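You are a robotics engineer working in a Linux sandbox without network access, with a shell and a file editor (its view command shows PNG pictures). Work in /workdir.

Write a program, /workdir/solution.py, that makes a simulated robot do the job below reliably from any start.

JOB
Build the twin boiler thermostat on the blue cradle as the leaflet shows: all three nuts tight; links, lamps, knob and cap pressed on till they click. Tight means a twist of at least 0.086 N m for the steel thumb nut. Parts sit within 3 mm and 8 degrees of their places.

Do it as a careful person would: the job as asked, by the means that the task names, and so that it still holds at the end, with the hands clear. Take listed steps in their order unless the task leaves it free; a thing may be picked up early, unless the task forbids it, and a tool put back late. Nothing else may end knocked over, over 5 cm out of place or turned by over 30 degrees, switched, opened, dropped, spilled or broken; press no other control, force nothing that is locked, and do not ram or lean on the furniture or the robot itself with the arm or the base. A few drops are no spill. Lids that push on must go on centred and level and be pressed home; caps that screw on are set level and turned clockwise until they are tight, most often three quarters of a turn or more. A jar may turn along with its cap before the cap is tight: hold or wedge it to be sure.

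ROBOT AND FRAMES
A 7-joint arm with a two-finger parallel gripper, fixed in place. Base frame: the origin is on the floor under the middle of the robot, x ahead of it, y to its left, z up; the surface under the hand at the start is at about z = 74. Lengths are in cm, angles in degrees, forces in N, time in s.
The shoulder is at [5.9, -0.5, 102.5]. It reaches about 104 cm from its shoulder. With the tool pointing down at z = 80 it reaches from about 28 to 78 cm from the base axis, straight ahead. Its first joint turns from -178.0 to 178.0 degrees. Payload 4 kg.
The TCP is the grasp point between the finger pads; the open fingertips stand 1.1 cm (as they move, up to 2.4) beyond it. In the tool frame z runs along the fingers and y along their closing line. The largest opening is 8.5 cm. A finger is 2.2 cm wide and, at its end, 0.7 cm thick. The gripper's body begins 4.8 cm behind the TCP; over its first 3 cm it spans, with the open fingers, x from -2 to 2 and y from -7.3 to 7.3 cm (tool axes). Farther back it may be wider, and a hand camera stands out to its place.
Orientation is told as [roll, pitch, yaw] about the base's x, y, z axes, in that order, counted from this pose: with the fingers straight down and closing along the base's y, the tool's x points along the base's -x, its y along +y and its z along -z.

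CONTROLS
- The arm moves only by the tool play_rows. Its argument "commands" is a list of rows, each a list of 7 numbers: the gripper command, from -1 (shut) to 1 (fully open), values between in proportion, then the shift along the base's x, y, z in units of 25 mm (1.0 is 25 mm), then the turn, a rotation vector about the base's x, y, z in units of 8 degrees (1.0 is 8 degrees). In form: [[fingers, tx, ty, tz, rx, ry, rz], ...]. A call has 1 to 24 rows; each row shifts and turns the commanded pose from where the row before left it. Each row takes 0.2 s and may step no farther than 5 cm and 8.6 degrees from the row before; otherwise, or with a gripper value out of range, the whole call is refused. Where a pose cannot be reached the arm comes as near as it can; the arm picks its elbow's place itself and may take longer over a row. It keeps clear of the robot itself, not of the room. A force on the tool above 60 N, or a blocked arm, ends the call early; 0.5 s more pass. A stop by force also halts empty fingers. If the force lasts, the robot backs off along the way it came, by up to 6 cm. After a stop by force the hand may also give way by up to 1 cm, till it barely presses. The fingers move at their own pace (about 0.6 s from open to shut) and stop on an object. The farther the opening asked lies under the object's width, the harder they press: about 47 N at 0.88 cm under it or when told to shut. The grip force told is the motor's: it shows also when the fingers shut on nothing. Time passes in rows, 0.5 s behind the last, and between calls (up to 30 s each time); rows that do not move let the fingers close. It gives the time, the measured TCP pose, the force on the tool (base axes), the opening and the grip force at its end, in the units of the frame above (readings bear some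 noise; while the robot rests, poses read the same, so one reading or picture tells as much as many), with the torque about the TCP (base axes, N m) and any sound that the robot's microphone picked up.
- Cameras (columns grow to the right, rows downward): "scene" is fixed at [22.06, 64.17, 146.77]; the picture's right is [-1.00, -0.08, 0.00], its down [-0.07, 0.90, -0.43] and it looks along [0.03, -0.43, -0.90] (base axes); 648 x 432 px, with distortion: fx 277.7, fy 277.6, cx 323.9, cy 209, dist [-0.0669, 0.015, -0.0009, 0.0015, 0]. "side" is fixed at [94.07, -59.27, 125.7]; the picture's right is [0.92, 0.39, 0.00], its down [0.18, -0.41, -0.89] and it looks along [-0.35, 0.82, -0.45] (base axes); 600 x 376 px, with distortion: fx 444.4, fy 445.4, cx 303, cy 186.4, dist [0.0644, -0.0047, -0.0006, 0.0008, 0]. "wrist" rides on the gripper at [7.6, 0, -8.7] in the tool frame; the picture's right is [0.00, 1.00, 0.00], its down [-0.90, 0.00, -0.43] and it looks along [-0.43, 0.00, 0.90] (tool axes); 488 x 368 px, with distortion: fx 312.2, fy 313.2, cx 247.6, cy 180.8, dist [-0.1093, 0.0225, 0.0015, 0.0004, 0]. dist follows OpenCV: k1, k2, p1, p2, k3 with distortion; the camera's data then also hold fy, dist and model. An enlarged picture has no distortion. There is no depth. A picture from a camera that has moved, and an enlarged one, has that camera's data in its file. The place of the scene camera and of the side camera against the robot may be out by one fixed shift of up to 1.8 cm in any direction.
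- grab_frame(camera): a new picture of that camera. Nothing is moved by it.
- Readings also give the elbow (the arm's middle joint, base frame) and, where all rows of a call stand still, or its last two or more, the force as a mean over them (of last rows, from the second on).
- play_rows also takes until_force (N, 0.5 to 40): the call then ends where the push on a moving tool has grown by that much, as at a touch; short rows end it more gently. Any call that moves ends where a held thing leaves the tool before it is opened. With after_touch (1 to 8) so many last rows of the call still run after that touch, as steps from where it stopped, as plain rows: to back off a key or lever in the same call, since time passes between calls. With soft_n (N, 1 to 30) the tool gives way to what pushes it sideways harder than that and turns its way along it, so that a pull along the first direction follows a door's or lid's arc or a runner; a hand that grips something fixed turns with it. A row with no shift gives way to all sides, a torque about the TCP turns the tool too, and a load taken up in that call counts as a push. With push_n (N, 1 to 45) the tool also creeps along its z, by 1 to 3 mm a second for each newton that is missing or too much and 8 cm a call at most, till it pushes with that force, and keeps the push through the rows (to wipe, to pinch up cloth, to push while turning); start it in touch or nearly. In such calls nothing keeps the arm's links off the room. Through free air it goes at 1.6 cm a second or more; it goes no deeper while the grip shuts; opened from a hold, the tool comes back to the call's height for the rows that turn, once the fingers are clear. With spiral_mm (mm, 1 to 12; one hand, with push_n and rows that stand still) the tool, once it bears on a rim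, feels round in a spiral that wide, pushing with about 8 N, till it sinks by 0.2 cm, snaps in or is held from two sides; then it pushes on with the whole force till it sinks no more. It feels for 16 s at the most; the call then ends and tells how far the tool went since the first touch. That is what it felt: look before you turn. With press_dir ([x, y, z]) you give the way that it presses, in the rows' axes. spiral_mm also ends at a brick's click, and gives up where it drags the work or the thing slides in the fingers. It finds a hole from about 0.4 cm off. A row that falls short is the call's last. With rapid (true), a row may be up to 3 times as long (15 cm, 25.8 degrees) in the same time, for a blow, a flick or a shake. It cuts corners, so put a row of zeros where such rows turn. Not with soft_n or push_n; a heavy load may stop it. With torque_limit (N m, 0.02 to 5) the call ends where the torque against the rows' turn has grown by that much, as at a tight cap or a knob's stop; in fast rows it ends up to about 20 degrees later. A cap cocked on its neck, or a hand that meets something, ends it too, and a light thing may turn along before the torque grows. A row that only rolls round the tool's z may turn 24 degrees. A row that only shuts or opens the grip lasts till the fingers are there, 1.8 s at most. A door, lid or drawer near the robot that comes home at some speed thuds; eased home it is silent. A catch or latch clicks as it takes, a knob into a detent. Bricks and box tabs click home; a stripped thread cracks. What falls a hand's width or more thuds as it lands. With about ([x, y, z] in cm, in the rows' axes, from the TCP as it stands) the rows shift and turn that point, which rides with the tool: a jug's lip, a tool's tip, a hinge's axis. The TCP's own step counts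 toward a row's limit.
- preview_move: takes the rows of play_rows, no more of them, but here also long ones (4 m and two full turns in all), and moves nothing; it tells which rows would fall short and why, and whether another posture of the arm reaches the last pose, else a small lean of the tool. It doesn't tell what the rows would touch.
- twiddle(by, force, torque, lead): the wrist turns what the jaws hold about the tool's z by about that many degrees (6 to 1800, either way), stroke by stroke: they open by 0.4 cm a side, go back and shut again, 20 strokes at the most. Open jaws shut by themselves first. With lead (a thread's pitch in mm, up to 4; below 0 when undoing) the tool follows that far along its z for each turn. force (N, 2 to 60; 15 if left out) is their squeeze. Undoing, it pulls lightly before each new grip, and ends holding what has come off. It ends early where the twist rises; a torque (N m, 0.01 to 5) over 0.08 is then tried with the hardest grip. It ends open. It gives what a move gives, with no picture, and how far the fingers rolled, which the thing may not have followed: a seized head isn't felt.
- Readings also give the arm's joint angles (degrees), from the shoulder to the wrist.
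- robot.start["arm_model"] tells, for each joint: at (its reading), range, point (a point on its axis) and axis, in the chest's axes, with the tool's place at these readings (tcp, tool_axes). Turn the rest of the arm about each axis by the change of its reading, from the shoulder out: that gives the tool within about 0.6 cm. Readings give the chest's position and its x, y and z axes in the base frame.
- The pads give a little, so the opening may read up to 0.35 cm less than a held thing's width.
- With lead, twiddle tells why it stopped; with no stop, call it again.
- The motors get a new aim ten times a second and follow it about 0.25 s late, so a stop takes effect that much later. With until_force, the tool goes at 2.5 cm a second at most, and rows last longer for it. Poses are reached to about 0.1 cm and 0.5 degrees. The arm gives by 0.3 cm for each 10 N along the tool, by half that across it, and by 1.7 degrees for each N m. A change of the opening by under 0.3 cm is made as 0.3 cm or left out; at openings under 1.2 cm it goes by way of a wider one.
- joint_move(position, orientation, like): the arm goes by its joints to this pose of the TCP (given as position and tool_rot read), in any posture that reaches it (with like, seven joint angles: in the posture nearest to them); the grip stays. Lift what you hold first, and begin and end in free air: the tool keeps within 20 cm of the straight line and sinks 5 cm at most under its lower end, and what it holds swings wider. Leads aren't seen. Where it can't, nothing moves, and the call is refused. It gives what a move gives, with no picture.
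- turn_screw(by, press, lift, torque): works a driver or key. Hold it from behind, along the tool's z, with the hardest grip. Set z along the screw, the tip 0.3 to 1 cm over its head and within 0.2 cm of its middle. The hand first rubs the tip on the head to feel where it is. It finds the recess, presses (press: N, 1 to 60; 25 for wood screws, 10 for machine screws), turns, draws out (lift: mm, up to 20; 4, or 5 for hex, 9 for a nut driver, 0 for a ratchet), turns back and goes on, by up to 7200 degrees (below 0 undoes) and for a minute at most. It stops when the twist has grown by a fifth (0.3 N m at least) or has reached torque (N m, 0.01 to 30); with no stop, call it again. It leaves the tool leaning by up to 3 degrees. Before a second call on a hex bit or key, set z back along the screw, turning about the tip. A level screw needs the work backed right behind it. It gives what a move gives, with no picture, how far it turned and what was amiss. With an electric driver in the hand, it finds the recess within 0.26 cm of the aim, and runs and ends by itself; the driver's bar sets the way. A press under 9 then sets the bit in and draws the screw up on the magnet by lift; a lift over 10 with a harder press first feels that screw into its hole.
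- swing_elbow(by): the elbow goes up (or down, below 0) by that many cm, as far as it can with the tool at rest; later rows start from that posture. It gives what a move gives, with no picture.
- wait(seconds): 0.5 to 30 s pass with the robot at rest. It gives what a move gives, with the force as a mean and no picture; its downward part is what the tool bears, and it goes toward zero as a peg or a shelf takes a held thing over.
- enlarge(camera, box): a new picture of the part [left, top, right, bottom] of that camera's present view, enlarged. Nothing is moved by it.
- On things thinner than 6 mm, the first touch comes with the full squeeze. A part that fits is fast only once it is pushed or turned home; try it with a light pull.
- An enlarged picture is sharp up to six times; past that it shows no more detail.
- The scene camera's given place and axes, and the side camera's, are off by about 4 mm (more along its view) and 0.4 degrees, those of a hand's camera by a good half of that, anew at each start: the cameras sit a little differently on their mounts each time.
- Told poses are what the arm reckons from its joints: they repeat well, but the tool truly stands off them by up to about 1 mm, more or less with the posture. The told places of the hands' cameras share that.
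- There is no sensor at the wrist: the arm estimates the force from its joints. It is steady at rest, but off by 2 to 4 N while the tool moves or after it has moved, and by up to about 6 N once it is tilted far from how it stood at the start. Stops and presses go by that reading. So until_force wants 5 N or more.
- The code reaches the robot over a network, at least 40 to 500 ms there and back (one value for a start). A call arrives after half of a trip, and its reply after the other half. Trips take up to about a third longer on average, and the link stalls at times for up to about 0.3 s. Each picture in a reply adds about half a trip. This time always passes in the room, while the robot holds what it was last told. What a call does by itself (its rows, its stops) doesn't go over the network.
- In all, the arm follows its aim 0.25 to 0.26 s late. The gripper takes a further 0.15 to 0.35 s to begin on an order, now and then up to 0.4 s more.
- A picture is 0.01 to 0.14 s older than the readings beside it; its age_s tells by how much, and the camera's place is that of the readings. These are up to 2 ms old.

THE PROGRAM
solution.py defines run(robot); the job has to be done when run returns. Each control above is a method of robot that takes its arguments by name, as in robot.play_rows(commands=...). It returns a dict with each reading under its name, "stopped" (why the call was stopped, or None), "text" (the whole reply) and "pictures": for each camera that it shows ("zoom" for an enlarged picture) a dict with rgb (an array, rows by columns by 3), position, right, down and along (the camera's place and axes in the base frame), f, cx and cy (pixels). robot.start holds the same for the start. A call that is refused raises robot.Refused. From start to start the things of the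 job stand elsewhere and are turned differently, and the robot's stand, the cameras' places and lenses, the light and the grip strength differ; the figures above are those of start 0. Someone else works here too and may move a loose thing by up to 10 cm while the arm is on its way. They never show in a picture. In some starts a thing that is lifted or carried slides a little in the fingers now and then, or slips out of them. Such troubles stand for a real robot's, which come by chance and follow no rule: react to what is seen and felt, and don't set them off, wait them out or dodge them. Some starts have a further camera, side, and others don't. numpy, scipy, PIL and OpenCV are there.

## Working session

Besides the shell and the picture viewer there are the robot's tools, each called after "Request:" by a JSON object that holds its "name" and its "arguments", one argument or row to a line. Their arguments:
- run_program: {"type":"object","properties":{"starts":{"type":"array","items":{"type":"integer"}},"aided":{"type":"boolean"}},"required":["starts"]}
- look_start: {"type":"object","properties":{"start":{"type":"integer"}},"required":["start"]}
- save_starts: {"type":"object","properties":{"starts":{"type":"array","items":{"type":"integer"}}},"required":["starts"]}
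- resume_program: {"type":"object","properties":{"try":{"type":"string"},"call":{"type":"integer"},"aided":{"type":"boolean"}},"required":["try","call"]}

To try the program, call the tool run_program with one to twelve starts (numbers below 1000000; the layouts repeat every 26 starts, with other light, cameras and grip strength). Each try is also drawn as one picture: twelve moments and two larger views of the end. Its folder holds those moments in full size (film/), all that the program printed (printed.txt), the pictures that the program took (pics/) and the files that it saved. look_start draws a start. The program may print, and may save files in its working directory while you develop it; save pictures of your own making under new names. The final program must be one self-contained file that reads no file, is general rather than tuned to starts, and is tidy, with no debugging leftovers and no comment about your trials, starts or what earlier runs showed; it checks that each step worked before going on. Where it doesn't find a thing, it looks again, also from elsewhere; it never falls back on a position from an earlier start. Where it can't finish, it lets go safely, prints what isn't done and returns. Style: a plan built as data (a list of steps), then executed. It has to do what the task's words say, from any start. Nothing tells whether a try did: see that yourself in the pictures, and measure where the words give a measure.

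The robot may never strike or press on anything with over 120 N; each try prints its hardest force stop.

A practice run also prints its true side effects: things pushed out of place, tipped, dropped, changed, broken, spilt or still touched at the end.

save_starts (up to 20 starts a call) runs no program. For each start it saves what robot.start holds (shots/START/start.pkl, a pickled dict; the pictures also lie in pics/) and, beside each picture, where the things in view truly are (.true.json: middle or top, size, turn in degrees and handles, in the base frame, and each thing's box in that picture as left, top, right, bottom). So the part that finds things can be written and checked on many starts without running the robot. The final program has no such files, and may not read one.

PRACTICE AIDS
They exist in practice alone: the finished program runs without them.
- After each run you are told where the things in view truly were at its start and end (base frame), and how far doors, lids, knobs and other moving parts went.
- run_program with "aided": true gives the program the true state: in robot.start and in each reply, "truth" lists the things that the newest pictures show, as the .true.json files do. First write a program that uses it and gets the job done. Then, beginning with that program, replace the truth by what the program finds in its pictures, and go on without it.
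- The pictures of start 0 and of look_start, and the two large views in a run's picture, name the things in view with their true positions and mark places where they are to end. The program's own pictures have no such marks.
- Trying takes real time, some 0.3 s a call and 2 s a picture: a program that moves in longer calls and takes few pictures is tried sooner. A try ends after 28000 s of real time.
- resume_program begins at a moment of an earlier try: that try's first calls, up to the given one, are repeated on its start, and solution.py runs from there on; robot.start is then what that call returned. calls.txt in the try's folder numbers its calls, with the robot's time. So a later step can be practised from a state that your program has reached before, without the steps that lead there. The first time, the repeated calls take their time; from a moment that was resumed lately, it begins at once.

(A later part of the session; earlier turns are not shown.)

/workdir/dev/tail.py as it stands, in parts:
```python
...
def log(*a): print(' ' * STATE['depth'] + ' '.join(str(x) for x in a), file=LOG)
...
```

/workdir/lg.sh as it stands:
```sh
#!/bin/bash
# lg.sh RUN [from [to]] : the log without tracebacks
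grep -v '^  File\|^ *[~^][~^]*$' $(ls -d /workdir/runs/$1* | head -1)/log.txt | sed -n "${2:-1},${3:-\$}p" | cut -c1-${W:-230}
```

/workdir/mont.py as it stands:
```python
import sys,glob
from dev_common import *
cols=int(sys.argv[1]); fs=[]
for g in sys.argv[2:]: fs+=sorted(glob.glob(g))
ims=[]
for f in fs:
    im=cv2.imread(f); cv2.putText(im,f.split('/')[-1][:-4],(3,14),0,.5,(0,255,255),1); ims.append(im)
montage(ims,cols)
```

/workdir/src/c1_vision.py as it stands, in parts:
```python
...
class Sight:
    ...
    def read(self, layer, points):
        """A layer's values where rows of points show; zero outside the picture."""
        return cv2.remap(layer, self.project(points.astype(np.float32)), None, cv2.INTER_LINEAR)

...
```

Request:
{"name": "run_program", "arguments": {
  "starts": [24,8,14,26]
}}

```text
start 24: the program ran to its end; ended at 638 s after 352 calls; force stops 0; side effects: tw control on the floor; picture: runs/029_start24/film.png
truly, at the start (base frame, cm): back plate middle [29.7, 51.3, 77.7], turned 143.0 degrees; brass immersion sleeve middle [15.0, 70.4, 77.0], turned -70.0 degrees; brass immersion sleeve middle [17.4, 53.8, 77.0], turned 42.0 degrees; control thermostat middle [49.3, 49.0, 76.5], turned 59.0 degrees; safety limiter middle [56.3, 53.5, 75.7], turned 96.0 degrees; clamp bar middle [39.2, 38.2, 74.4], turned -152.0 degrees; terminal block middle [60.6, 30.8, 75.7], turned -48.0 degrees; cable gland middle [67.7, 22.8, 75.4], turned -48.0 degrees; terminal block middle [63.9, 27.1, 75.7], turned -48.0 degrees; cable gland middle [71.4, 18.7, 75.4], turned -48.0 degrees; housing hood middle [72.5, 45.3, 76.8], turned 142.0 degrees; link plug middle [55.8, 26.5, 75.1], turned -48.0 degrees; link plug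 middle [59.1, 22.8, 75.1], turned -48.0 degrees; steel thumb nut middle [53.3, 22.2, 74.9], turned -48.0 degrees; steel thumb nut middle [56.9, 18.1, 74.9], turned -48.0 degrees; steel thumb nut middle [60.6, 14.0, 74.9], turned -48.0 degrees
truly, at the end (base frame, cm): back plate middle [52.3, 45.2, 83.9], turned 135.0 degrees; brass immersion sleeve middle [54.4, 43.1, 79.0], turned 135.0 degrees; brass immersion sleeve middle [50.3, 47.2, 79.0], turned 135.0 degrees; control thermostat middle [36.4, 0.2, 1.7], turned 4.0 degrees; safety limiter middle [56.3, 53.5, 75.7], turned 96.0 degrees; clamp bar middle [39.2, 38.2, 74.4], turned -152.0 degrees; terminal block middle [60.6, 30.8, 75.7], turned -48.0 degrees; cable gland middle [45.4, 52.2, 82.2], turned 134.0 degrees; terminal block middle [64.0, 27.1, 75.7], turned -48.0 degrees; cable gland middle [59.4, 36.2, 76.1], turned 123.0 degrees; housing hood middle [72.5, 45.3, 76.8], turned 142.0 degrees; link plug middle [55.8, 26.5, 75.1], turned -48.0 degrees; link plug middle [59.1, 22.8, 75.1], turned -48.0 degrees; steel thumb nut middle [53.3, 22.2, 74.9], turned -48.0 degrees; steel thumb nut middle [56.9, 18.1, 74.9], turned -48.0 degrees; steel thumb nut middle [60.6, 14.0, 74.9], turned -48.0 degrees
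back plate: the control slipped out of the fingers
right sleeve: the sleeve slipped out of the fingers
right sleeve: the sleeve slipped out of the fingers
right gland: the gland does not sit in its place
right gland: there is no clear way for the hand
right gland: there is no clear way for the hand
right gland: there is no clear way for the hand
right gland: there is no clear way for the hand
right gland: there is no clear way for the hand
right gland: there is no clear way for the hand
right gland: there is no clear way for the hand
Not done: right gland, left terminal block, right terminal block, left link, right link, control thermostat, safety limiter, clamp bar, middle nut, hood, left nut, right nut, green lamp, red lamp, knob, reset cap
there is no clear way for the hand
real 560 s, calls 352

start 8: the program ran to its end; ended at 1336 s after 621 calls; force stops 0; side effects: none; picture: runs/029_start8/film.png
truly, at the start (base frame, cm): back plate middle [30.5, 49.0, 77.7], turned 158.0 degrees; brass immersion sleeve middle [56.2, 55.0, 77.0], turned 39.0 degrees; brass immersion sleeve middle [48.7, 72.8, 77.0], turned -30.0 degrees; control thermostat middle [42.8, 55.3, 80.7], turned 179.0 degrees; safety limiter middle [52.6, 33.0, 76.1], turned -123.0 degrees; clamp bar middle [18.8, 64.2, 74.4], turned -74.0 degrees; terminal block middle [69.6, 29.5, 75.7], turned -59.0 degrees; cable gland middle [75.2, 20.3, 75.4], turned -59.0 degrees; terminal block middle [72.2, 25.2, 75.7], turned -59.0 degrees; cable gland middle [78.0, 15.6, 75.4], turned -59.0 degrees; housing hood middle [75.9, 39.2, 76.8], turned 139.0 degrees; link plug middle [64.1, 26.1, 75.1], turned -59.0 degrees; link plug middle [66.7, 21.8, 75.1], turned -59.0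 degrees; steel thumb nut middle [60.8, 22.4, 74.9], turned -59.0 degrees; steel thumb nut middle [63.7, 17.7, 74.9], turned -59.0 degrees; steel thumb nut middle [66.5, 13.0, 74.9], turned -59.0 degrees
truly, at the end (base frame, cm): back plate middle [52.4, 45.3, 83.9], turned 135.0 degrees; brass immersion sleeve middle [50.3, 47.4, 79.0], turned -45.0 degrees; brass immersion sleeve middle [54.5, 43.3, 79.0], turned 15.0 degrees; control thermostat middle [50.4, 47.4, 82.6], turned 135.0 degrees; safety limiter middle [54.5, 43.3, 82.5], turned 135.0 degrees; clamp bar middle [52.4, 45.4, 85.1], turned -46.0 degrees; terminal block middle [47.0, 50.6, 82.5], turned -45.0 degrees; cable gland middle [45.3, 52.3, 82.2], turned 135.0 degrees; terminal block middle [57.6, 40.0, 82.5], turned -45.0 degrees; cable gland middle [59.3, 38.3, 82.2], turned -45.0 degrees; housing hood middle [52.4, 45.4, 84.0], turned -45.0 degrees; link plug middle [47.0, 50.6, 83.8], turned -45.0 degrees; link plug middle [57.6, 40.0, 83.8], turned -45.0 degrees; steel thumb nut middle [52.4, 45.3, 86.0], turned -92.0 degrees; steel thumb nut middle [48.3, 49.3, 87.3], turned 133.0 degrees; steel thumb nut middle [56.4, 41.3, 87.3], turned -66.0 degrees
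clamp bar: the bar slipped out of the fingers
knob: the knob is not where it was
real 1708 s, calls 621

start 14: the program ran to its end; ended at 1600 s after 661 calls; force stops 0; side effects: none; picture: runs/029_start14/film.png
truly, at the start (base frame, cm): back plate middle [37.5, 34.7, 77.7], turned 127.0 degrees; brass immersion sleeve middle [37.9, 52.4, 74.7], turned 61.0 degrees; brass immersion sleeve middle [41.4, 71.1, 77.0], turned 111.0 degrees; control thermostat middle [54.6, 33.2, 76.5], turned 121.0 degrees; safety limiter middle [26.9, 46.0, 75.7], turned 97.0 degrees; clamp bar middle [48.6, 23.7, 74.4], turned -101.0 degrees; terminal block middle [67.4, 21.7, 75.7], turned -58.0 degrees; cable gland middle [73.0, 12.6, 75.4], turned -58.0 degrees; terminal block middle [70.0, 17.5, 75.7], turned -58.0 degrees; cable gland middle [75.9, 7.9, 75.4], turned -58.0 degrees; housing hood middle [79.2, 25.0, 76.8], turned -44.0 degrees; link plug middle [61.8, 18.3, 75.1], turned -58.0 degrees; link plug middle [64.5, 14.1, 75.1], turned -58.0 degrees; steel thumb nut middle [58.6, 14.6, 74.9], turned -58.0 degrees; steel thumb nut middle [61.5, 9.9, 74.9], turned -58.0 degrees; steel thumb nut middle [64.4, 5.2, 74.9], turned -58.0 degrees
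truly, at the end (base frame, cm): back plate middle [55.9, 34.7, 83.9], turned 135.0 degrees; brass immersion sleeve middle [53.8, 36.8, 79.0], turned 75.0 degrees; brass immersion sleeve middle [57.9, 32.7, 79.0], turned 14.0 degrees; control thermostat middle [53.9, 36.9, 82.6], turned 135.0 degrees; safety limiter middle [57.9, 32.7, 82.5], turned -45.0 degrees; clamp bar middle [55.8, 34.8, 85.1], turned -45.0 degrees; terminal block middle [50.6, 40.1, 82.5], turned -45.0 degrees; cable gland middle [48.9, 41.8, 82.2], turned 135.0 degrees; terminal block middle [61.2, 29.5, 82.5], turned -45.0 degrees; cable gland middle [62.9, 27.8, 82.2], turned -45.0 degrees; housing hood middle [55.9, 34.8, 84.0], turned -45.0 degrees; link plug middle [50.6, 40.1, 83.8], turned -45.0 degrees; link plug middle [61.2, 29.5, 83.8], turned -45.0 degrees; steel thumb nut middle [55.9, 34.7, 86.0], turned -93.0 degrees; steel thumb nut middle [51.8, 38.7, 87.3], turned -56.0 degrees; steel thumb nut middle [59.9, 30.7, 87.3], turned -61.0 degrees
left nut: the nut does not sit in its place
right nut: the nut does not sit in its place
real 1906 s, calls 661

start 26: the program ran to its end; ended at 1371 s after 672 calls; force stops 0; side effects: none; picture: runs/029_start26/film.png
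truly, at the start (base frame, cm): back plate middle [29.0, 36.9, 77.7], turned 128.0 degrees; brass immersion sleeve middle [59.4, 25.0, 77.8], turned -51.0 degrees; brass immersion sleeve middle [33.6, 43.7, 77.0], turned -80.0 degrees; control thermostat middle [47.4, 21.1, 75.7], turned -171.0 degrees; safety limiter middle [67.5, 4.8, 76.1], turned 144.0 degrees; clamp bar middle [49.1, 62.2, 74.4], turned 39.0 degrees; terminal block middle [71.3, 8.1, 75.7], turned -44.0 degrees; cable gland middle [79.0, 0.7, 75.4], turned -44.0 degrees; terminal block middle [74.9, 4.6, 75.7], turned -44.0 degrees; cable gland middle [83.0, -3.1, 75.4], turned -44.0 degrees; housing hood middle [96.3, 16.9, 76.8], turned -55.0 degrees; link plug middle [67.3, 2.8, 75.1], turned -36.0 degrees; link plug middle [70.4, -0.1, 75.1], turned -44.0 degrees; steel thumb nut middle [64.6, -1.0, 74.9], turned -44.0 degrees; steel thumb nut middle [68.6, -4.8, 74.9], turned -44.0 degrees; steel thumb nut middle [72.6, -8.6, 74.9], turned -44.0 degrees
truly, at the end (base frame, cm): back plate middle [59.4, 24.0, 83.9], turned 135.0 degrees; brass immersion sleeve middle [57.4, 26.2, 79.0], turned 14.0 degrees; brass immersion sleeve middle [61.5, 22.0, 79.0], turned -45.0 degrees; control thermostat middle [57.4, 26.1, 82.6], turned -45.0 degrees; safety limiter middle [61.5, 22.0, 82.5], turned 134.0 degrees; clamp bar middle [59.5, 24.1, 85.1], turned -46.0 degrees; terminal block middle [54.2, 29.3, 82.5], turned -46.0 degrees; cable gland middle [52.5, 31.0, 82.2], turned 135.0 degrees; terminal block middle [64.7, 18.7, 82.5], turned -45.0 degrees; cable gland middle [66.4, 17.0, 82.2], turned -45.0 degrees; housing hood middle [59.4, 24.0, 84.0], turned -45.0 degrees; link plug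 middle [54.2, 29.3, 83.8], turned 134.0 degrees; link plug middle [64.7, 18.7, 83.8], turned 135.0 degrees; steel thumb nut middle [59.4, 24.0, 86.0], turned -83.0 degrees; steel thumb nut middle [55.4, 28.1, 87.3], turned -140.0 degrees; steel thumb nut middle [63.5, 20.0, 87.3], turned -56.0 degrees
right gland: the gland is not where it was
real 1659 s, calls 672
```

```bash
cd /workdir && cat sl.sh && grep -n "^ *[>!]\|STATE\|stock\|find" runs/029_start24/log.txt | cut -c1-170 | head -120
```

```text
#!/bin/bash
# sl.sh RUN FROMSTATE TOSTATE [all] : short log between two steps
F='^ *#[0-9]* play [0-9]*  t\|^ *> \(carry\|take\|bring\)\|^ *! \(carry\|take\|bring\)'; [ -n "$4" ] && F='^ *> \(carry\|bring\)\|^ *! \(carry\|take\|bring\)'
W=400 /workdir/lg.sh $1 | awk "/^ *STATE $2 /,/^ *STATE $3 /" | grep -v "$F" | sed "s/^ *//; s/ e \[[^]]*\]//; s/stopped in row//; s/{'until_force': \([0-9]*\)}/uf\1/; s/{'push_n'[^}]*}/SPIRAL/; s/{'by'[^}]*}//; s/the tool went since the first touch//; s/{'position'[^}]*}//; s/; the commanded pose.*//; s/  */ /g" | cut -c1-${W:-170}
1:> do back plate (0s)
3: > survey (3s)
12:  find cradle (False,) [0.59] [52.3  45.27 77.39] [0. 0. 1.]
13:  find tray (False,) [0.7, 0.7, 0.69] [63.65 20.17 74.63] [-0.  0.  1.]
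14:  find rack (False,) [0.85, 0.85, 0.69] [40.57 71.81 76.77] [ 0. -0.  1.]
15:  find leaflet (False,) [0.64, 0.62, 0.55] [76.83 63.67 87.01] [-0.   -0.01  1.  ]
16:  find hood (False,) [0.76, 0.61, 0.61] [72.51 45.41 76.83] [-0.01 -0.01  1.  ]
17:  find plate (False,) [0.79, 0.79, 0.79] [29.72 51.45 77.58] [0. 0. 1.]
18:  find control (False,) [0.52, 0.52, 0.46] [49.34 48.95 76.25] [-1.   -0.05 -0.01]
19:  find limiter (False,) [0.62, 0.56, 0.52] [56.27 53.59 75.72] [-1.    0.05 -0.01]
20:  find bar (False,) [0.85, 0.85] [39.15 38.33 74.36] [0. 0. 1.]
21:  find sleeve (False,) [0.83, 0.69, 0.29] [14.94 70.56 77.04] [0.01 0.02 1.  ]
22:  find sleeve (False,) [0.69, 0.32, 0.29] [17.37 53.98 77.13] [0.   0.01 1.  ]
23:  find knob (False,) [0.6, 0.6] [64.36 18.13 75.16] [0. 0. 1.]
24:  find link (False,) [0.66, 0.63, 0.63] [59.06 22.8  75.01] [0. 0. 1.]
25:  find link (False,) [0.65, 0.63, 0.63] [55.83 26.64 75.04] [-0.  0.  1.]
26:  find terminal (False,) [0.6, 0.58, 0.11] [64.   27.2  75.59] [0. 0. 1.]
27:  find terminal (False,) [0.58, 0.11, 0.11] [60.72 30.98 75.63] [-0. -0.  1.]
28:  find gland (False,) [0.51, 0.35, 0.35] [67.72 22.85 75.19] [-0.  0.  1.]
29:  find gland (False,) [0.53, 0.52, 0.34] [71.38 18.73 75.15] [-0. -0.  1.]
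30:  find green lamp (False,) [0.58, 0.58, 0.58] [32.17 80.28 80.49] [ 0.   -0.01  1.  ]
31:  find red lamp (False,) [0.65, 0.63, 0.63] [34.92 77.48 80.38] [-0.   -0.01  1.  ]
32:  find cap (False,) [0.45] [67.26 11.34 75.14] [-0.01 -0.    1.  ]
33:  find nut (False,) [0.64, 0.64, 0.64] [53.22 22.31 74.79] [-0.  0.  1.]
34:  find nut (False,) [0.64, 0.64] [60.66 14.16 74.68] [-0.  0.  1.]
35:  find nut (False,) [0.64, 0.64, 0.02] [57.   18.28 74.71] [-0.  0.  1.]
36:  stock: dropped [] missing []
37: > carry control (68s)
38:  > take control (68s)
39:   > examine control (68s)
41:    find control (True,) [0.69, 0.68, 0.68] [49.23 48.94 76.23] [-0.24  0.97 -0.02]
52:  > bring (92s)
54:   ! bring the control slipped out of the fingers
55:  ! carry the control slipped out of the fingers
56: ! do the control slipped out of the fingers
57:STATE 0 call 42
58:> do back plate (94s)
59: > look_round (94s)
63:  find control (True,) []
64:  stock: dropped [] missing ['control']
65: > survey (103s)
73:  find control (True,) []
74:  stock: dropped [] missing ['control']
75: > carry plate (128s)
76:  > take plate (128s)
85:  > bring (138s)
95: > put back plate (149s)
102:STATE 1 call 95
103:> do left sleeve (155s)
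104:> carry sleeve (155s)
105:> take sleeve (155s)
113:> bring (164s)
121:> put left sleeve (175s)
130:STATE 2 call 113
131:> do right sleeve (186s)
132:> carry sleeve (187s)
133:> take sleeve (187s)
141:> bring (195s)
143:! bring the sleeve slipped out of the fingers
144:! carry the sleeve slipped out of the fingers
145:! do the sleeve slipped out of the fingers
146:> do right sleeve (201s)
147:> look_round (201s)
150:find control (True,) []
151:find sleeve (True,) [0.8, 0.79, 0.79] [42.43 60.9  74.68] [-0.86 -0.5   0.05]
152:stock: dropped [] missing ['control']
153:> survey (206s)
161:find control (True,) []
162:stock: dropped [] missing ['control']
163:> carry sleeve (231s)
164:> take sleeve (231s)
165:> examine sleeve (231s)
168:find sleeve (True,) [0.88, 0.88, 0.88] [42.39 60.8  74.69] [-0.86 -0.5   0.06]
176:> bring (248s)
187:> take sleeve (264s)
196:> bring (277s)
199:! bring the sleeve slipped out of the fingers
200:! carry the sleeve slipped out of the fingers
201:! do the sleeve slipped out of the fingers
202:> do right sleeve (286s)
203:> look_round (286s)
206:find control (True,) []
207:find sleeve (True,) [0.66, 0.66, 0.51] [29.89 54.05 74.7 ] [-0.87 -0.5   0.05]
208:stock: dropped [] missing ['control']
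209:> survey (292s)
217:find control (True,) []
218:stock: dropped [] missing ['control']
219:> carry sleeve (319s)
220:> take sleeve (319s)
221:> examine sleeve (319s)
223:find sleeve (True,) [0.9, 0.9, 0.9] [29.89 53.95 74.69] [-0.86 -0.5   0.05]
231:> bring (335s)
246:> take sleeve (361s)
254:> bring (369s)
265:> take sleeve (385s)
273:> bring (393s)
280:> put right sleeve (403s)
289:STATE 3 call 262
290:> do left gland (412s)
291:> carry gland (413s)
292:> take gland (413s)
301:> bring (423s)
310:> put left gland (438s)
322:STATE 4 call 284
323:> do right gland (453s)
324:> carry gland (453s)
325:> take gland (453s)
334:> bring (464s)
341:> put right gland (471s)
358:! inspect the gland does not sit in its place
359:! do the gland does not sit in its place
360:> do right gland (495s)
361:> look_round (495s)
363:find control (True,) []
364:find gland (True,) [0.34, 0.32, 0.28] [57.88 35.56 75.69] [ 0.01 -0.    1.  ]
365:stock: dropped [] missing ['control']
366:> survey (499s)
374:find control (True,) []
375:stock: dropped [] missing ['control']
376:> carry gland (527s)
```

View /workdir/runs/029_start24/film.png

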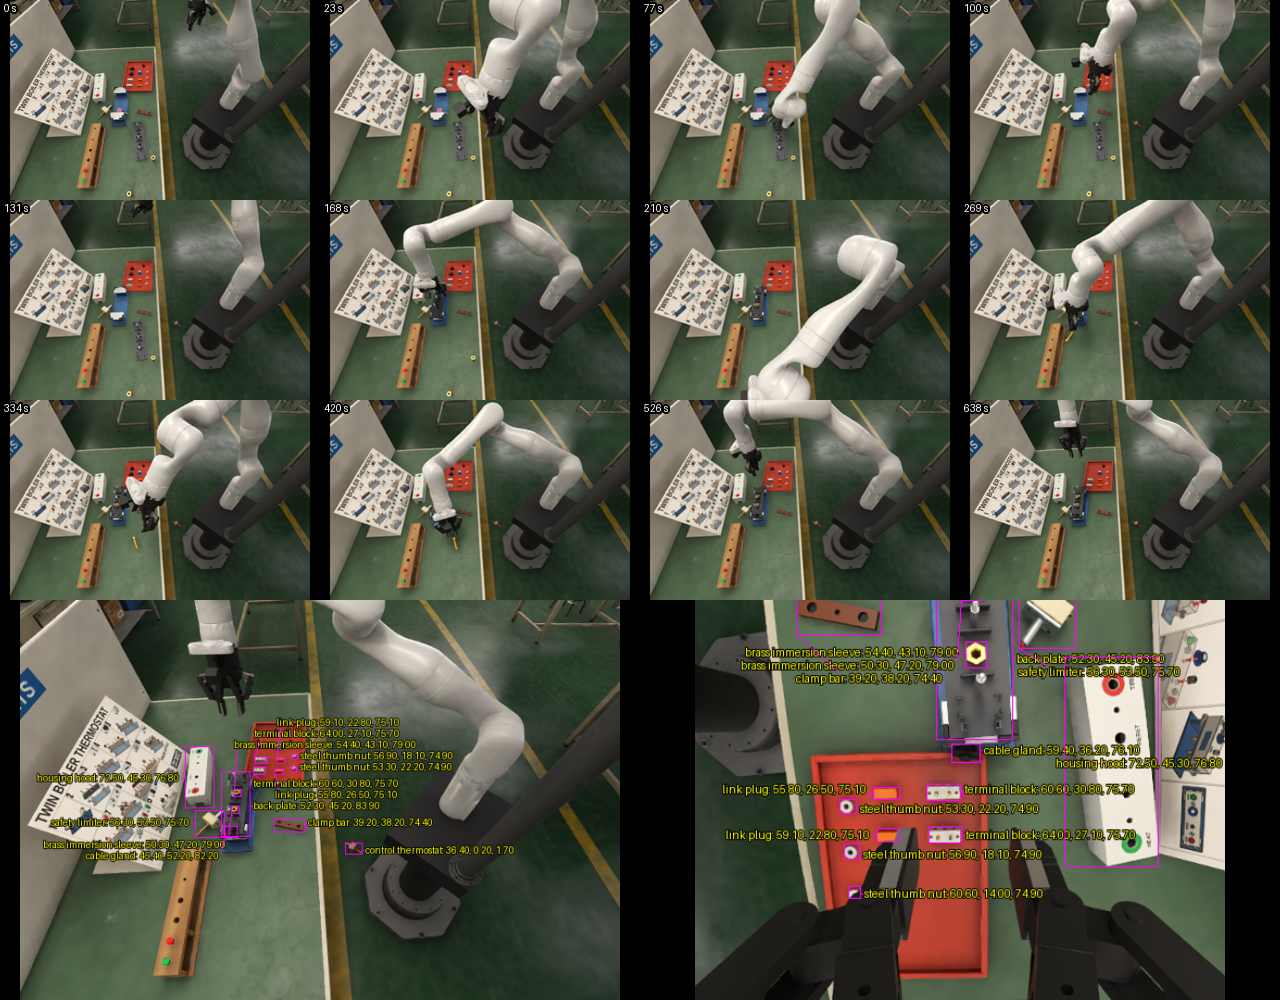

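```bash
cd /workdir && sed -n '38,54p;133,143p;187,199p;334,358p;376,400p' runs/029_start24/log.txt | sed "s/ e \[[^]]*\]//; s/  */ /g" | cut -c1-200; sed -n '36,44p' runs/029_start24/calls.txt | cut -c1-400
```

```text
 > take control (68s)
 > examine control (68s)
 #31 play 21 t67 [45.93, 45.18, 91.78] F [0.8, -0.5, -0.6] w 8.53 0.1 j3 -18 
 find control (True,) [0.69, 0.68, 0.68] [49.23 48.94 76.23] [-0.24 0.97 -0.02]
 #33 play 4 t70 [45.86, 45.23, 87.71] F [1.3, -2.3, 0.4] w 8.53 0.0 j3 -15 
 f001 control q0.69 s0.57 v1.00 [-0.02 0. 0.03 0.26 0.46 -0.03]
 f002 control q0.69 s0.57 v1.00 [-0.02 0. 0.03 0.26 0.46 -0.03]
 #35 play 24 t78 [40.33, 43.59, 80.2] F [0.9, -1.5, 0.1] w 1.57 0.1 j3 -25 
 #36 play 8 t80 [40.69, 46.52, 81.15] F [-0.6, -1.3, -0.9] w 1.57 0.0 j3 -23 
 f003 control q0.47 s0.40 v0.47 [ 0.2 -0.03 0.24 -0.14 1.35 0.02]
 #38 play 1 t81 [42.67, 46.32, 79.78] F [-0.3, 0.1, 0.6] w 1.57 0.0 j3 -23 
 #39 play 6 {'until_force': 9} t83 [44.3, 46.1, 77.89] F [1.3, -0.7, 0.5] w 1.57 0.1 j3 -22 
 #40 play 2 t85 [44.3, 46.11, 77.86] F [1.2, -0.8, 0.8] w 0.61 55.5 j3 -22 
 #41 play 5 t87 [44.3, 45.12, 79.33] F [-0.3, -0.3, -1.4] w 0.61 55.8 j3 -23 
 > bring (92s)
 #42 play 24 t89 [44.4, 45.33, 94.92] F [0.9, -0.5, -1.2] w 0.0 45.9 j3 -29 stopped in row 7: the held thing left the tool; the commanded pose is now the measured one
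 ! bring the control slipped out of the fingers
> take sleeve (187s)
#114 play 23 t209 [13.73, 69.14, 86.71] F [1.9, -1.6, -0.5] w 2.75 0.0 j3 -11 
f017 sleeve q0.84 s0.80 v0.91 [ 0.08 -0.23 -0.29 0.35 -0.2 2.19]
f018 sleeve q0.76 s0.64 v0.91 [ 0.02 0.02 -0. 0. -0. -0.27]
#116 play 1 t210 [14.26, 69.44, 84.3] F [2.2, -0.5, -0.2] w 2.75 0.1 j3 -11 
#117 play 6 {'until_force': 9} t212 [14.75, 69.92, 81.89] F [0.7, -2.7, -0.4] w 2.75 0.0 j3 -11 
#118 play 2 t214 [14.74, 69.92, 81.91] F [0.7, -2.7, 0.2] w 1.71 42.6 j3 -11 
#119 play 4 t216 [14.67, 69.91, 83.41] F [1.5, -2.2, -0.3] w 1.71 43.1 j3 -11 
> bring (195s)
#120 play 24 t221 [42.58, 55.88, 101.14] F [0.8, -2.5, -1.8] w 0.87 0.0 j3 -25 heard: thud, thud stopped in row 20: the held thing left the tool; the commanded pose is now the measured one
! bring the sleeve slipped out of the fingers
> take sleeve (264s)
#171 play 24 t309 [29.53, 52.01, 84.22] F [-0.1, -1.3, 0.0] w 2.2 0.2 j3 -36 
#172 play 13 t312 [32.51, 52.52, 81.02] F [1.5, -1.0, -0.1] w 2.2 0.1 j3 -56 
f023 sleeve q0.91 s0.84 v1.00 [ 0. 0.09 -0.08 0.06 0.21 0.09]
f024 sleeve q0.91 s0.84 v1.00 [-0. 0. -0. -0. 0. 0.03]
#174 play 1 t314 [31.64, 53.16, 78.86] F [0.4, -1.2, 0.3] w 2.2 0.0 j3 -54 
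#175 play 6 {'until_force': 9} t316 [30.53, 53.81, 76.63] F [1.7, -1.5, -0.7] w 2.15 0.0 j3 -53 
#176 play 2 t317 [30.56, 53.81, 76.66] F [1.8, -1.1, -0.6] w 1.19 41.1 j3 -53 
#177 play 4 t319 [30.57, 53.75, 78.24] F [0.1, -1.1, -1.7] w 1.19 41.4 j3 -54 
> bring (277s)
#178 play 24 t326 [28.4, 54.99, 84.06] F [-0.3, -0.8, 0.2] w 1.19 40.9 j3 -18 
#179 play 2 t327 [28.36, 54.95, 79.28] F [-0.5, -0.3, 2.2] w 0.35 0.0 j3 -17 stopped in row 2: the held thing left the tool; the commanded pose is now the measured one
! bring the sleeve slipped out of the fingers
> bring (464s)
#292 play 13 t541 [58.89, 38.62, 87.95] F [0.2, -0.9, 1.6] w 2.99 46.6 j3 -11 
f049 plate q0.81 s0.75 v0.45 [-0.07 0.07 -0.01 0.02 -0. 0.09]
f050 gland q0.81 s0.69 v0.91 [-0.02 0.02 -0.08 0.09 -0.06 0.61]
f051 gland q0.83 s0.71 v0.91 [ 0.01 0.02 -0.13 0.26 -0.05 0.72]
#295 play 1 t543 [58.85, 38.71, 87.59] F [1.4, -1.0, 0.7] w 2.99 46.6 j3 -11 
#296 play 2 t544 [58.89, 38.61, 86.72] F [0.9, -1.3, 2.0] w 2.99 47.2 j3 -11 
> put right gland (471s)
#297 play 16 {'until_force': 7} t547 [58.88, 38.67, 86.12] F [-1.2, -0.5, 0.7] w 2.99 46.7 j3 -11 stopped in row 9: TOUCH
= lower 1.15
#298 play 3 {'push_n': 12, 'spiral_mm': 2.0, 'press_dir': [0, 0, -1]} t553 [58.97, 38.24, 84.87] F [-0.2, -2.3, 0.3] w 2.99 47.0 j3 -10 the tool went since the first touch: [0.07, -0.43, -1.23] stoppe
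#299 play 1 t554 [58.99, 38.25, 84.87] F [0.0, -2.1, -0.3] w 2.99 46.5 j3 -10 
#300 play 1 t555 [58.99, 38.25, 84.96] F [0.1, -1.6, -1.5] w 2.99 46.6 j3 -10 
#301 play 4 {'until_force': 7} t556 [59.01, 38.26, 84.89] F [-0.2, -2.0, 0.4] w 2.99 46.5 j3 -10 stopped in row 4: TOUCH
= lower -0.08
#302 play 2 t558 [59.01, 38.26, 84.89] F [-0.5, -1.7, -0.3] w 3.68 0.0 j3 -10 
#303 play 4 t560 [58.99, 38.27, 89.91] F [0.7, -1.2, -1.7] w 3.68 0.0 j3 -10 
= put -0.08
f052 gland q0.45 s0.22 v0.85 [-0.04 0.05 0.01 0.18 0.22 -0.88]
#305 play 16 t564 [55.17, 35.21, 90.79] F [1.5, -1.8, 1.9] w 3.68 0.1 j3 -25 
#306 play 2 t566 [55.2, 35.26, 90.8] F [0.1, 0.1, 0.6] w 8.53 0.1 j3 -25 
f053 gland q0.40 s0.24 v1.00 [ 0. 0.03 -0. -0.42 -0.23 0.12]
f054 gland q0.40 s0.24 v1.00 [ 0. 0.03 -0. -0.42 -0.23 0.12]
f055 gland q0.28 s0.15 v1.00 [-0.77 0.78 -0.04 -0.01 -0.26 -0.03]
! inspect the gland does not sit in its place
> carry gland (527s)
> take gland (527s)
> examine gland (527s)
#341 play 16 t610 [54.64, 33.4, 89.83] F [1.4, -0.8, 0.1] w 8.53 0.1 j3 -30 
find gland (True,) [0.44, 0.41, 0.29] [57.86 35.42 75.62] [0.03 0.01 1. ]
#343 play 18 t618 [59.53, 33.28, 83.42] F [0.7, -2.8, -0.2] w 3.92 0.1 j3 -60 
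f056 gland q0.65 s0.59 v0.21 [ 0.01 0.09 0.08 -1.25 -1.06 2.25]
f057 gland q0.60 s0.50 v0.21 [-0.01 0.01 0. -0. -0. 0.01]
#345 play 1 t620 [59.26, 33.99, 80.99] F [-0.4, -0.3, 0.9] w 3.92 0.1 j3 -59 
#346 play 5 {'until_force': 9} t621 [58.8, 34.4, 78.59] F [0.4, -0.7, -0.4] w 3.92 0.1 j3 -58 
#347 play 2 t623 [58.81, 34.37, 78.59] F [0.3, -1.7, 0.9] w 2.99 48.2 j3 -58 
#348 play 6 t625 [60.86, 34.4, 80.14] F [-0.6, -3.9, -0.7] w 2.99 47.8 j3 -58 
> bring (543s)
! bring there is no clear way for the hand
! carry there is no clear way for the hand
! do there is no clear way for the hand
> do right gland (543s)
> carry gland (543s)
> bring (543s)
! bring there is no clear way for the hand
! carry there is no clear way for the hand
! do there is no clear way for the hand
> do right gland (544s)
> carry gland (544s)
> bring (544s)
36 79.8 s play_rows
37 80.1 s enlarge
38 81.3 s play_rows
39 83.2 s play_rows
40 84.8 s play_rows
41 86.6 s play_rows
42 88.9 s play_rows
43 94.6 s play_rows
44 98.2 s play_rows
```

```bash
cd /workdir && python3 mont.py 3 runs/029_start24/f04{4,6,9}.jpg runs/029_start24/f05{1,2,3}.jpg && sed -n '301,321p' runs/029_start24/log.txt | sed "s/ e \[[^]]*\]//; s/  */ /g" | cut -c1-160; grep -n '#298' runs/029_start24/log.txt
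```

```text
> bring (423s)
#270 play 24 t496 [60.31, 36.41, 94.99] F [0.1, -2.5, 0.3] w 2.99 57.2 j3 -22 
#271 play 24 t501 [47.12, 50.71, 95.01] F [0.0, -2.0, 0.6] w 2.99 56.9 j3 -38 
#272 play 5 t503 [45.91, 51.72, 88.03] F [0.9, 0.2, 0.9] w 2.99 57.0 j3 -40 
f043 plate q0.76 s0.77 v0.43 [-0.01 0.02 -0.01 -0.02 0.01 0.14]
f044 gland q0.71 s0.64 v0.91 [-0.06 -0.02 -0.09 -0.26 0.21 -0.59]
f045 gland q0.76 s0.73 v0.90 [ 0. -0.03 -0.2 -0.51 0.55 -0.52]
#275 play 1 t505 [45.84, 51.73, 87.53] F [0.0, -2.5, 0.6] w 2.99 56.7 j3 -39 
#276 play 2 t506 [45.95, 51.69, 86.69] F [0.4, 0.5, 0.4] w 2.99 56.5 j3 -39 
> put left gland (438s)
#277 play 17 {'until_force': 7} t509 [45.95, 51.67, 86.04] F [0.8, -2.4, 0.3] w 2.99 57.1 j3 -39 stopped in row 9: TOUCH
= lower 1.17
#278 play 3 {'push_n': 12, 'spiral_mm': 2.0, 'press_dir': [0, 0, -1]} t513 [45.86, 51.61, 84.9] F [0.6, -2.3, 2.7] w 2.99 57.4 j3 -38 the tool went since the fi
#279 play 1 t514 [45.88, 51.61, 84.9] F [1.0, -2.5, 2.6] w 2.99 57.3 j3 -38 
#280 play 1 t514 [45.91, 51.61, 84.97] F [2.3, -2.0, 1.7] w 2.99 56.8 j3 -38 
#281 play 5 {'until_force': 7} t517 [45.91, 51.62, 84.89] F [0.8, -2.7, 2.0] w 2.99 56.6 j3 -38 stopped in row 5: TOUCH
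= lower 0.02
#282 play 2 t518 [45.91, 51.63, 84.89] F [0.8, -2.3, 1.7] w 3.68 0.0 j3 -38 
#283 play 4 t520 [45.86, 51.74, 89.88] F [-0.1, -1.4, -0.9] w 3.68 0.1 j3 -38 
= put 0.02
f046 gland q0.84 s0.78 v0.85 [-0.04 -0.04 -0. -0.25 -0.08 -0.48]
344:#298 play 3 {'push_n': 12, 'spiral_mm': 2.0, 'press_dir': [0, 0, -1]} t553 [58.97, 38.24, 84.87] e [-0.09  0.43  1.25] F [-0.2, -2.3, 0.3] w 2.99 47.0 j3 -10 the tool went since the first touch: [0.07, -0.43, -1.23] stopped in row 3: it sank and bears again, or is held from two sides; the commanded pose is now the measured one
```

View /workdir/v.png

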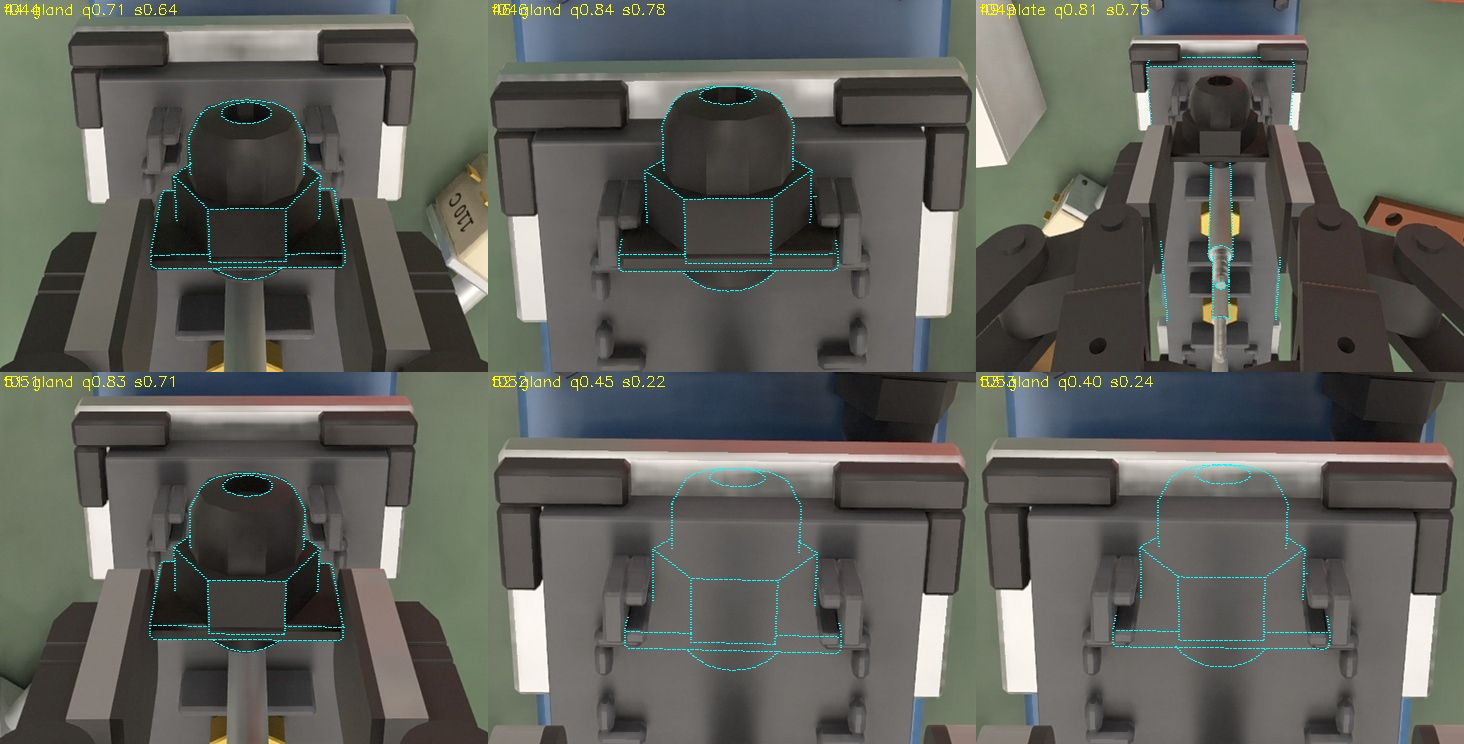

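```bash
cd /workdir && cat > dev/catch.py <<'E'
"""For steps named by argv: first lower, spiral displacement in the plate frame."""
import sys, glob, re, numpy as np
np.set_printoptions(precision=2, suppress=True)
u = np.array([1, -1, 0]) / 2 ** .5; v = np.array([1, 1, 0]) / 2 ** .5
pat = sys.argv[1]; n = c = 0
for f in sorted(glob.glob('/workdir/runs/0[2-9]*/log.txt')):
    if f.split('/')[3][:3] < (sys.argv[2] if len(sys.argv) > 2 else '021'): continue
    L = open(f).read().split('\n')
    for i, l in enumerate(L):
        m = re.search(r'> put (.*%s.*) \(' % pat, l)
        if not m: continue
        j = next((k for k in range(i, len(L)) if re.search(r'[=!] put', L[k])), len(L) - 1); n += 1
        seg = '\n'.join(L[i:j + 1]); lows = re.findall(r'= lower (\S+)', seg); sp = [np.array(eval(x)) for x in re.findall(r'first touch: (\[[^]]*\])', seg)]
        if sp:
            c += 1; pos = [np.array(eval(x)) for x in re.findall(r' t\d+ (\[[^]]*\])', seg)]
            print(f.split('/')[3], m.group(1), lows, [np.array([s @ u, s @ v, s[2]]) for s in sp], 'net', np.array([(pos[-2] - pos[0]) @ u, (pos[-2] - pos[0]) @ v]), 'BAD' if '! inspect' in '\n'.join(L[j:j + 12]) else '')
print(c, 'of', n)
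E
python3 dev/catch.py gland | sed 's/array//g'; for p in plate sleeve terminal link control limiter bar nut hood lamp knob cap; do echo -n "$p "; python3 dev/catch.py $p | tail -1; done
```

```text
025_start0 right gland ['1.33', '0.17'] [([-0.19, -0.22, -0.01])] net [-0.21 -0.21] 
026_start11 left gland ['1.41', '0.02'] [([ 0.26, -0.18, -1.38])] net [ 0.25 -0.13] 
026_start11 right gland ['1.25', '-0.06'] [([-0.02, -0.19,  0.  ])] net [ 0.08 -0.41] 
026_start15 right gland ['1.11', '0.02'] [([-0.26, -0.02, -1.1 ])] net [-0.28 -0.01] 
026_start18 right gland ['1.29', '-0.04'] [([ 0.01, -0.01, -1.33])] net [-0.   -0.01] 
026_start19 right gland ['1.27', '-0.07'] [([ 0.04, -0.06, -1.34])] net [ 0.04 -0.02] 
026_start4 left gland ['1.38', '0.01'] [([-0.03, -0.07, -1.32])] net [0.04 0.  ] 
026_start7 left gland ['1.39', '0.06'] [([ 0.01, -0.06, -0.01])] net [-0.15 -0.29] 
027_start0 left gland ['1.45', '0.34'] [([-0.11, -0.23, -1.1 ])] net [-0.12 -0.22] 
027_start0 right gland ['1.5', '0.18'] [([ 0.23, -0.08, -1.32])] net [ 0.25 -0.06] BAD
027_start0 right gland ['1.44', '0.09'] [([ 0.02, -0.11, -1.35])] net [ 0.01 -0.07] 
027_start20 left gland ['1.3', '-0.05'] [([ 0.09, -0.11, -1.34])] net [ 0.07 -0.1 ] 
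027_start20 right gland ['1.33', '-0.01'] [([-0.01, -0.15, -1.33])] net [-0.02 -0.09] 
027_start24 left gland ['1.48', '0.21'] [([ 0.08, -0.21,  0.02])] net [ 0.28 -0.34] 
027_start24 right gland ['1.37', '0.06'] [([-0.05,  0.08, -1.34])] net [-0.03  0.07] 
027_start25 right gland ['1.32', '0.11'] [([ 0.02, -0.12,  0.  ])] net [-0.11 -0.37] 
027_start3 right gland ['1.39', '0.04'] [([-0.04,  0.02, -0.01])] net [-0.24  0.13] 
029_start24 left gland ['1.17', '0.02'] [([-0.01, -0.1 , -1.19])] net [-0.   -0.06] 
029_start24 right gland ['1.15', '-0.08'] [([ 0.35, -0.25, -1.23])] net [ 0.38 -0.2 ] BAD
029_start26 left gland ['1.27', '-0.0'] [([ 0.01, -0.07,  0.  ])] net [-0.25 -0.3 ] 
20 of 49
plate 11 of 24
sleeve 5 of 50
terminal 3 of 46
link 16 of 47
control 2 of 22
limiter 1 of 21
bar 2 of 21
nut 27 of 63
hood 1 of 21
lamp 11 of 61
knob 9 of 20
cap 10 of 25
```

```bash
cd /workdir && for s in "029_start26 left" "027_start25 right" "026_start11 left"; do set -- $s; awk "/> put $2 gland/,/= put/" runs/$1/log.txt | head -12 | sed "s/{[^}]*}//; s/  */ /g; s/; the commanded.*//" | cut -c1-260; done; cat dev/bias.py | head -30
```

```text
> put left gland (182s)
#112 play 17 t179 [53.4, 30.04, 86.21] e [-0.06 -0.03 -1.88] F [0.1, 0.1, 1.2] w 3.0 36.1 j3 -62 stopped in row 8: TOUCH
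= lower 1.27
#113 play 3 t197 [53.35, 29.95, 84.94] e [0.05 0.09 1.27] F [4.8, 0.7, 8.6] w 3.0 36.0 j3 -60 the tool went since the first touch: [-0.04, -0.06, 0.0]
#114 play 1 t198 [53.31, 29.92, 84.94] e [0.09 0.12 1.27] F [5.3, 1.3, 3.0] w 3.0 35.8 j3 -59 
#115 play 1 t199 [53.31, 29.93, 84.94] e [0.09 0.11 1.27] F [4.9, 1.6, 3.1] w 3.0 36.0 j3 -59 
#116 play 1 t199 [53.31, 29.93, 84.94] e [0.09 0.11 1.27] F [5.4, 0.9, 1.9] w 3.0 36.4 j3 -59 
#117 play 1 t200 [53.31, 29.93, 84.94] e [0.09 0.11 1.27] F [5.8, 1.1, 0.2] w 3.0 35.9 j3 -59 
#118 play 1 t201 [53.3, 29.93, 84.94] e [0.1 0.11 1.27] F [5.9, 1.6, -1.3] w 3.0 35.8 j3 -59 
#119 play 1 t202 [53.3, 29.93, 84.99] e [0.1 0.11 1.22] F [6.1, 1.6, -2.1] w 3.0 36.0 j3 -59 
#120 play 5 t203 [53.3, 29.93, 84.94] e [ 0. 0. -0.6] F [3.7, -1.2, 0.6] w 3.0 35.7 j3 -59 stopped in row 5: TOUCH
= lower -0.0
> put right gland (394s)
#157 play 16 t288 [65.37, 32.25, 86.14] e [-0.02 0.04 -1.91] F [0.2, -0.5, -0.4] w 2.99 44.6 j3 4 stopped in row 8: TOUCH
= lower 1.32
#158 play 3 t306 [65.25, 32.24, 84.9] e [0.12 0.01 1.24] F [2.2, 1.9, 6.9] w 2.99 57.0 j3 5 the tool went since the first touch: [-0.07, -0.1, 0.0]
#159 play 1 t307 [65.23, 32.22, 84.91] e [0.14 0.03 1.23] F [0.4, 1.9, 6.0] w 2.99 57.0 j3 5 
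#160 play 1 t308 [65.22, 32.21, 84.91] e [0.15 0.04 1.23] F [1.1, 2.1, 3.7] w 2.99 57.2 j3 5 
#161 play 5 t310 [65.2, 32.21, 84.92] e [ 0.02 0. -0.7 ] F [1.5, 1.5, 0.5] w 2.99 56.8 j3 5 stopped in row 5: TOUCH
= lower 0.11
#162 play 2 t311 [65.03, 32.06, 84.88] e [0.17 0.15 0.04] F [-0.6, 0.7, 0.4] w 3.67 0.0 j3 5 
#163 play 4 t313 [63.87, 32.8, 89.65] e [0.23 0.18 0.06] F [-2.6, -0.7, -0.3] w 3.67 0.1 j3 5 
= put 0.11
> put left gland (358s)
#144 play 16 t317 [49.34, 34.16, 86.49] e [ 0.01 -0.04 -2.01] F [0.5, 0.3, 2.9] w 3.01 41.6 j3 -30 stopped in row 7: TOUCH
= lower 1.41
#145 play 3 t323 [49.41, 33.87, 85.1] e [-0.07 0.29 1.39] F [-2.6, 1.3, 3.8] w 3.01 42.1 j3 -30 the tool went since the first touch: [0.06, -0.31, -1.38] stopped in row 3: it sank and bears again, or is held from two sides
#146 play 5 t325 [49.42, 33.88, 85.1] e [-0.01 -0.01 -0.62] F [-2.9, 1.3, 4.2] w 3.01 42.1 j3 -30 stopped in row 5: TOUCH
= lower 0.02
#147 play 2 t327 [49.42, 33.89, 85.1] e [ 0. -0.01 0. ] F [-2.7, 1.4, 3.8] w 3.67 0.0 j3 -30 
#148 play 4 t329 [49.43, 33.86, 90.08] e [-0.03 -0.02 0.02] F [-1.6, -0.3, 0.2] w 3.67 0.1 j3 -31 
= put 0.02
import re,sys,glob,collections,pickle,numpy as np
from dev.off import *
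S=collections.defaultdict(list)
for f in sorted(sum([glob.glob(f'runs/{a}*/log.txt') for a in sys.argv[1:]],[])):
    L=open(f).read().split('\n'); run=f.split('/')[1]
    for i,l in enumerate(L):
        m=re.match(r'\s*(f\d+) (\S+)',l)
        if m: pic=m[1]
        m=re.match(r'\s*> put (.*) \(',l)
        if m:
            rows=[]
            for k in L[i+1:i+60]:
                if re.match(r'\s*(= put|! put)',k): break
                r=re.search(r't\d+ \[(.*?)\] e \[(.*?)\] F \[(.*?)\] w (\S+) (\S+)',k)
                if r: rows.append((np.array(eval(r[1])),np.array(r[2].split(),float),np.array(eval(r[3])),float(r[5]),'push_n' in k))
            if not k.strip().startswith('= put') or not any(r[4] for r in rows): continue
            held=[r for r in rows if r[3]>5]
            tool=pickle.load(open(f'runs/{run}/{pic}.pkl','rb'))['tool']
            d=held[-1][0]-rows[0][0]; x=unit(tool[:2,0])
            S[m[1].split()[-1]].append([(d[0]-d[1])*.707,(d[0]+d[1])*.707,d[:2]@x,d[:2]@[x[1],-x[0]],wrap(heading(x)-45),int(run.split('start')[1])])
for k,v in S.items():
    v=np.array(v); print('%-10s n%2d  uv'%(k,len(v)),np.median(v[:,:2],0).round(2),v[:,:2].std(0).round(2),' tool xy',np.median(v[:,2:4],0).round(2),v[:,2:4].std(0).round(2),'cam dir',v[:,4].round().astype(int))
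v=np.concatenate(list(S.values()))
for n in sorted(set(v[:,5])): w=v[v[:,5]==n]; print(int(n),len(w),np.median(w[:,:4],0).round(2),w[:,:4].std(0).round(2))
```

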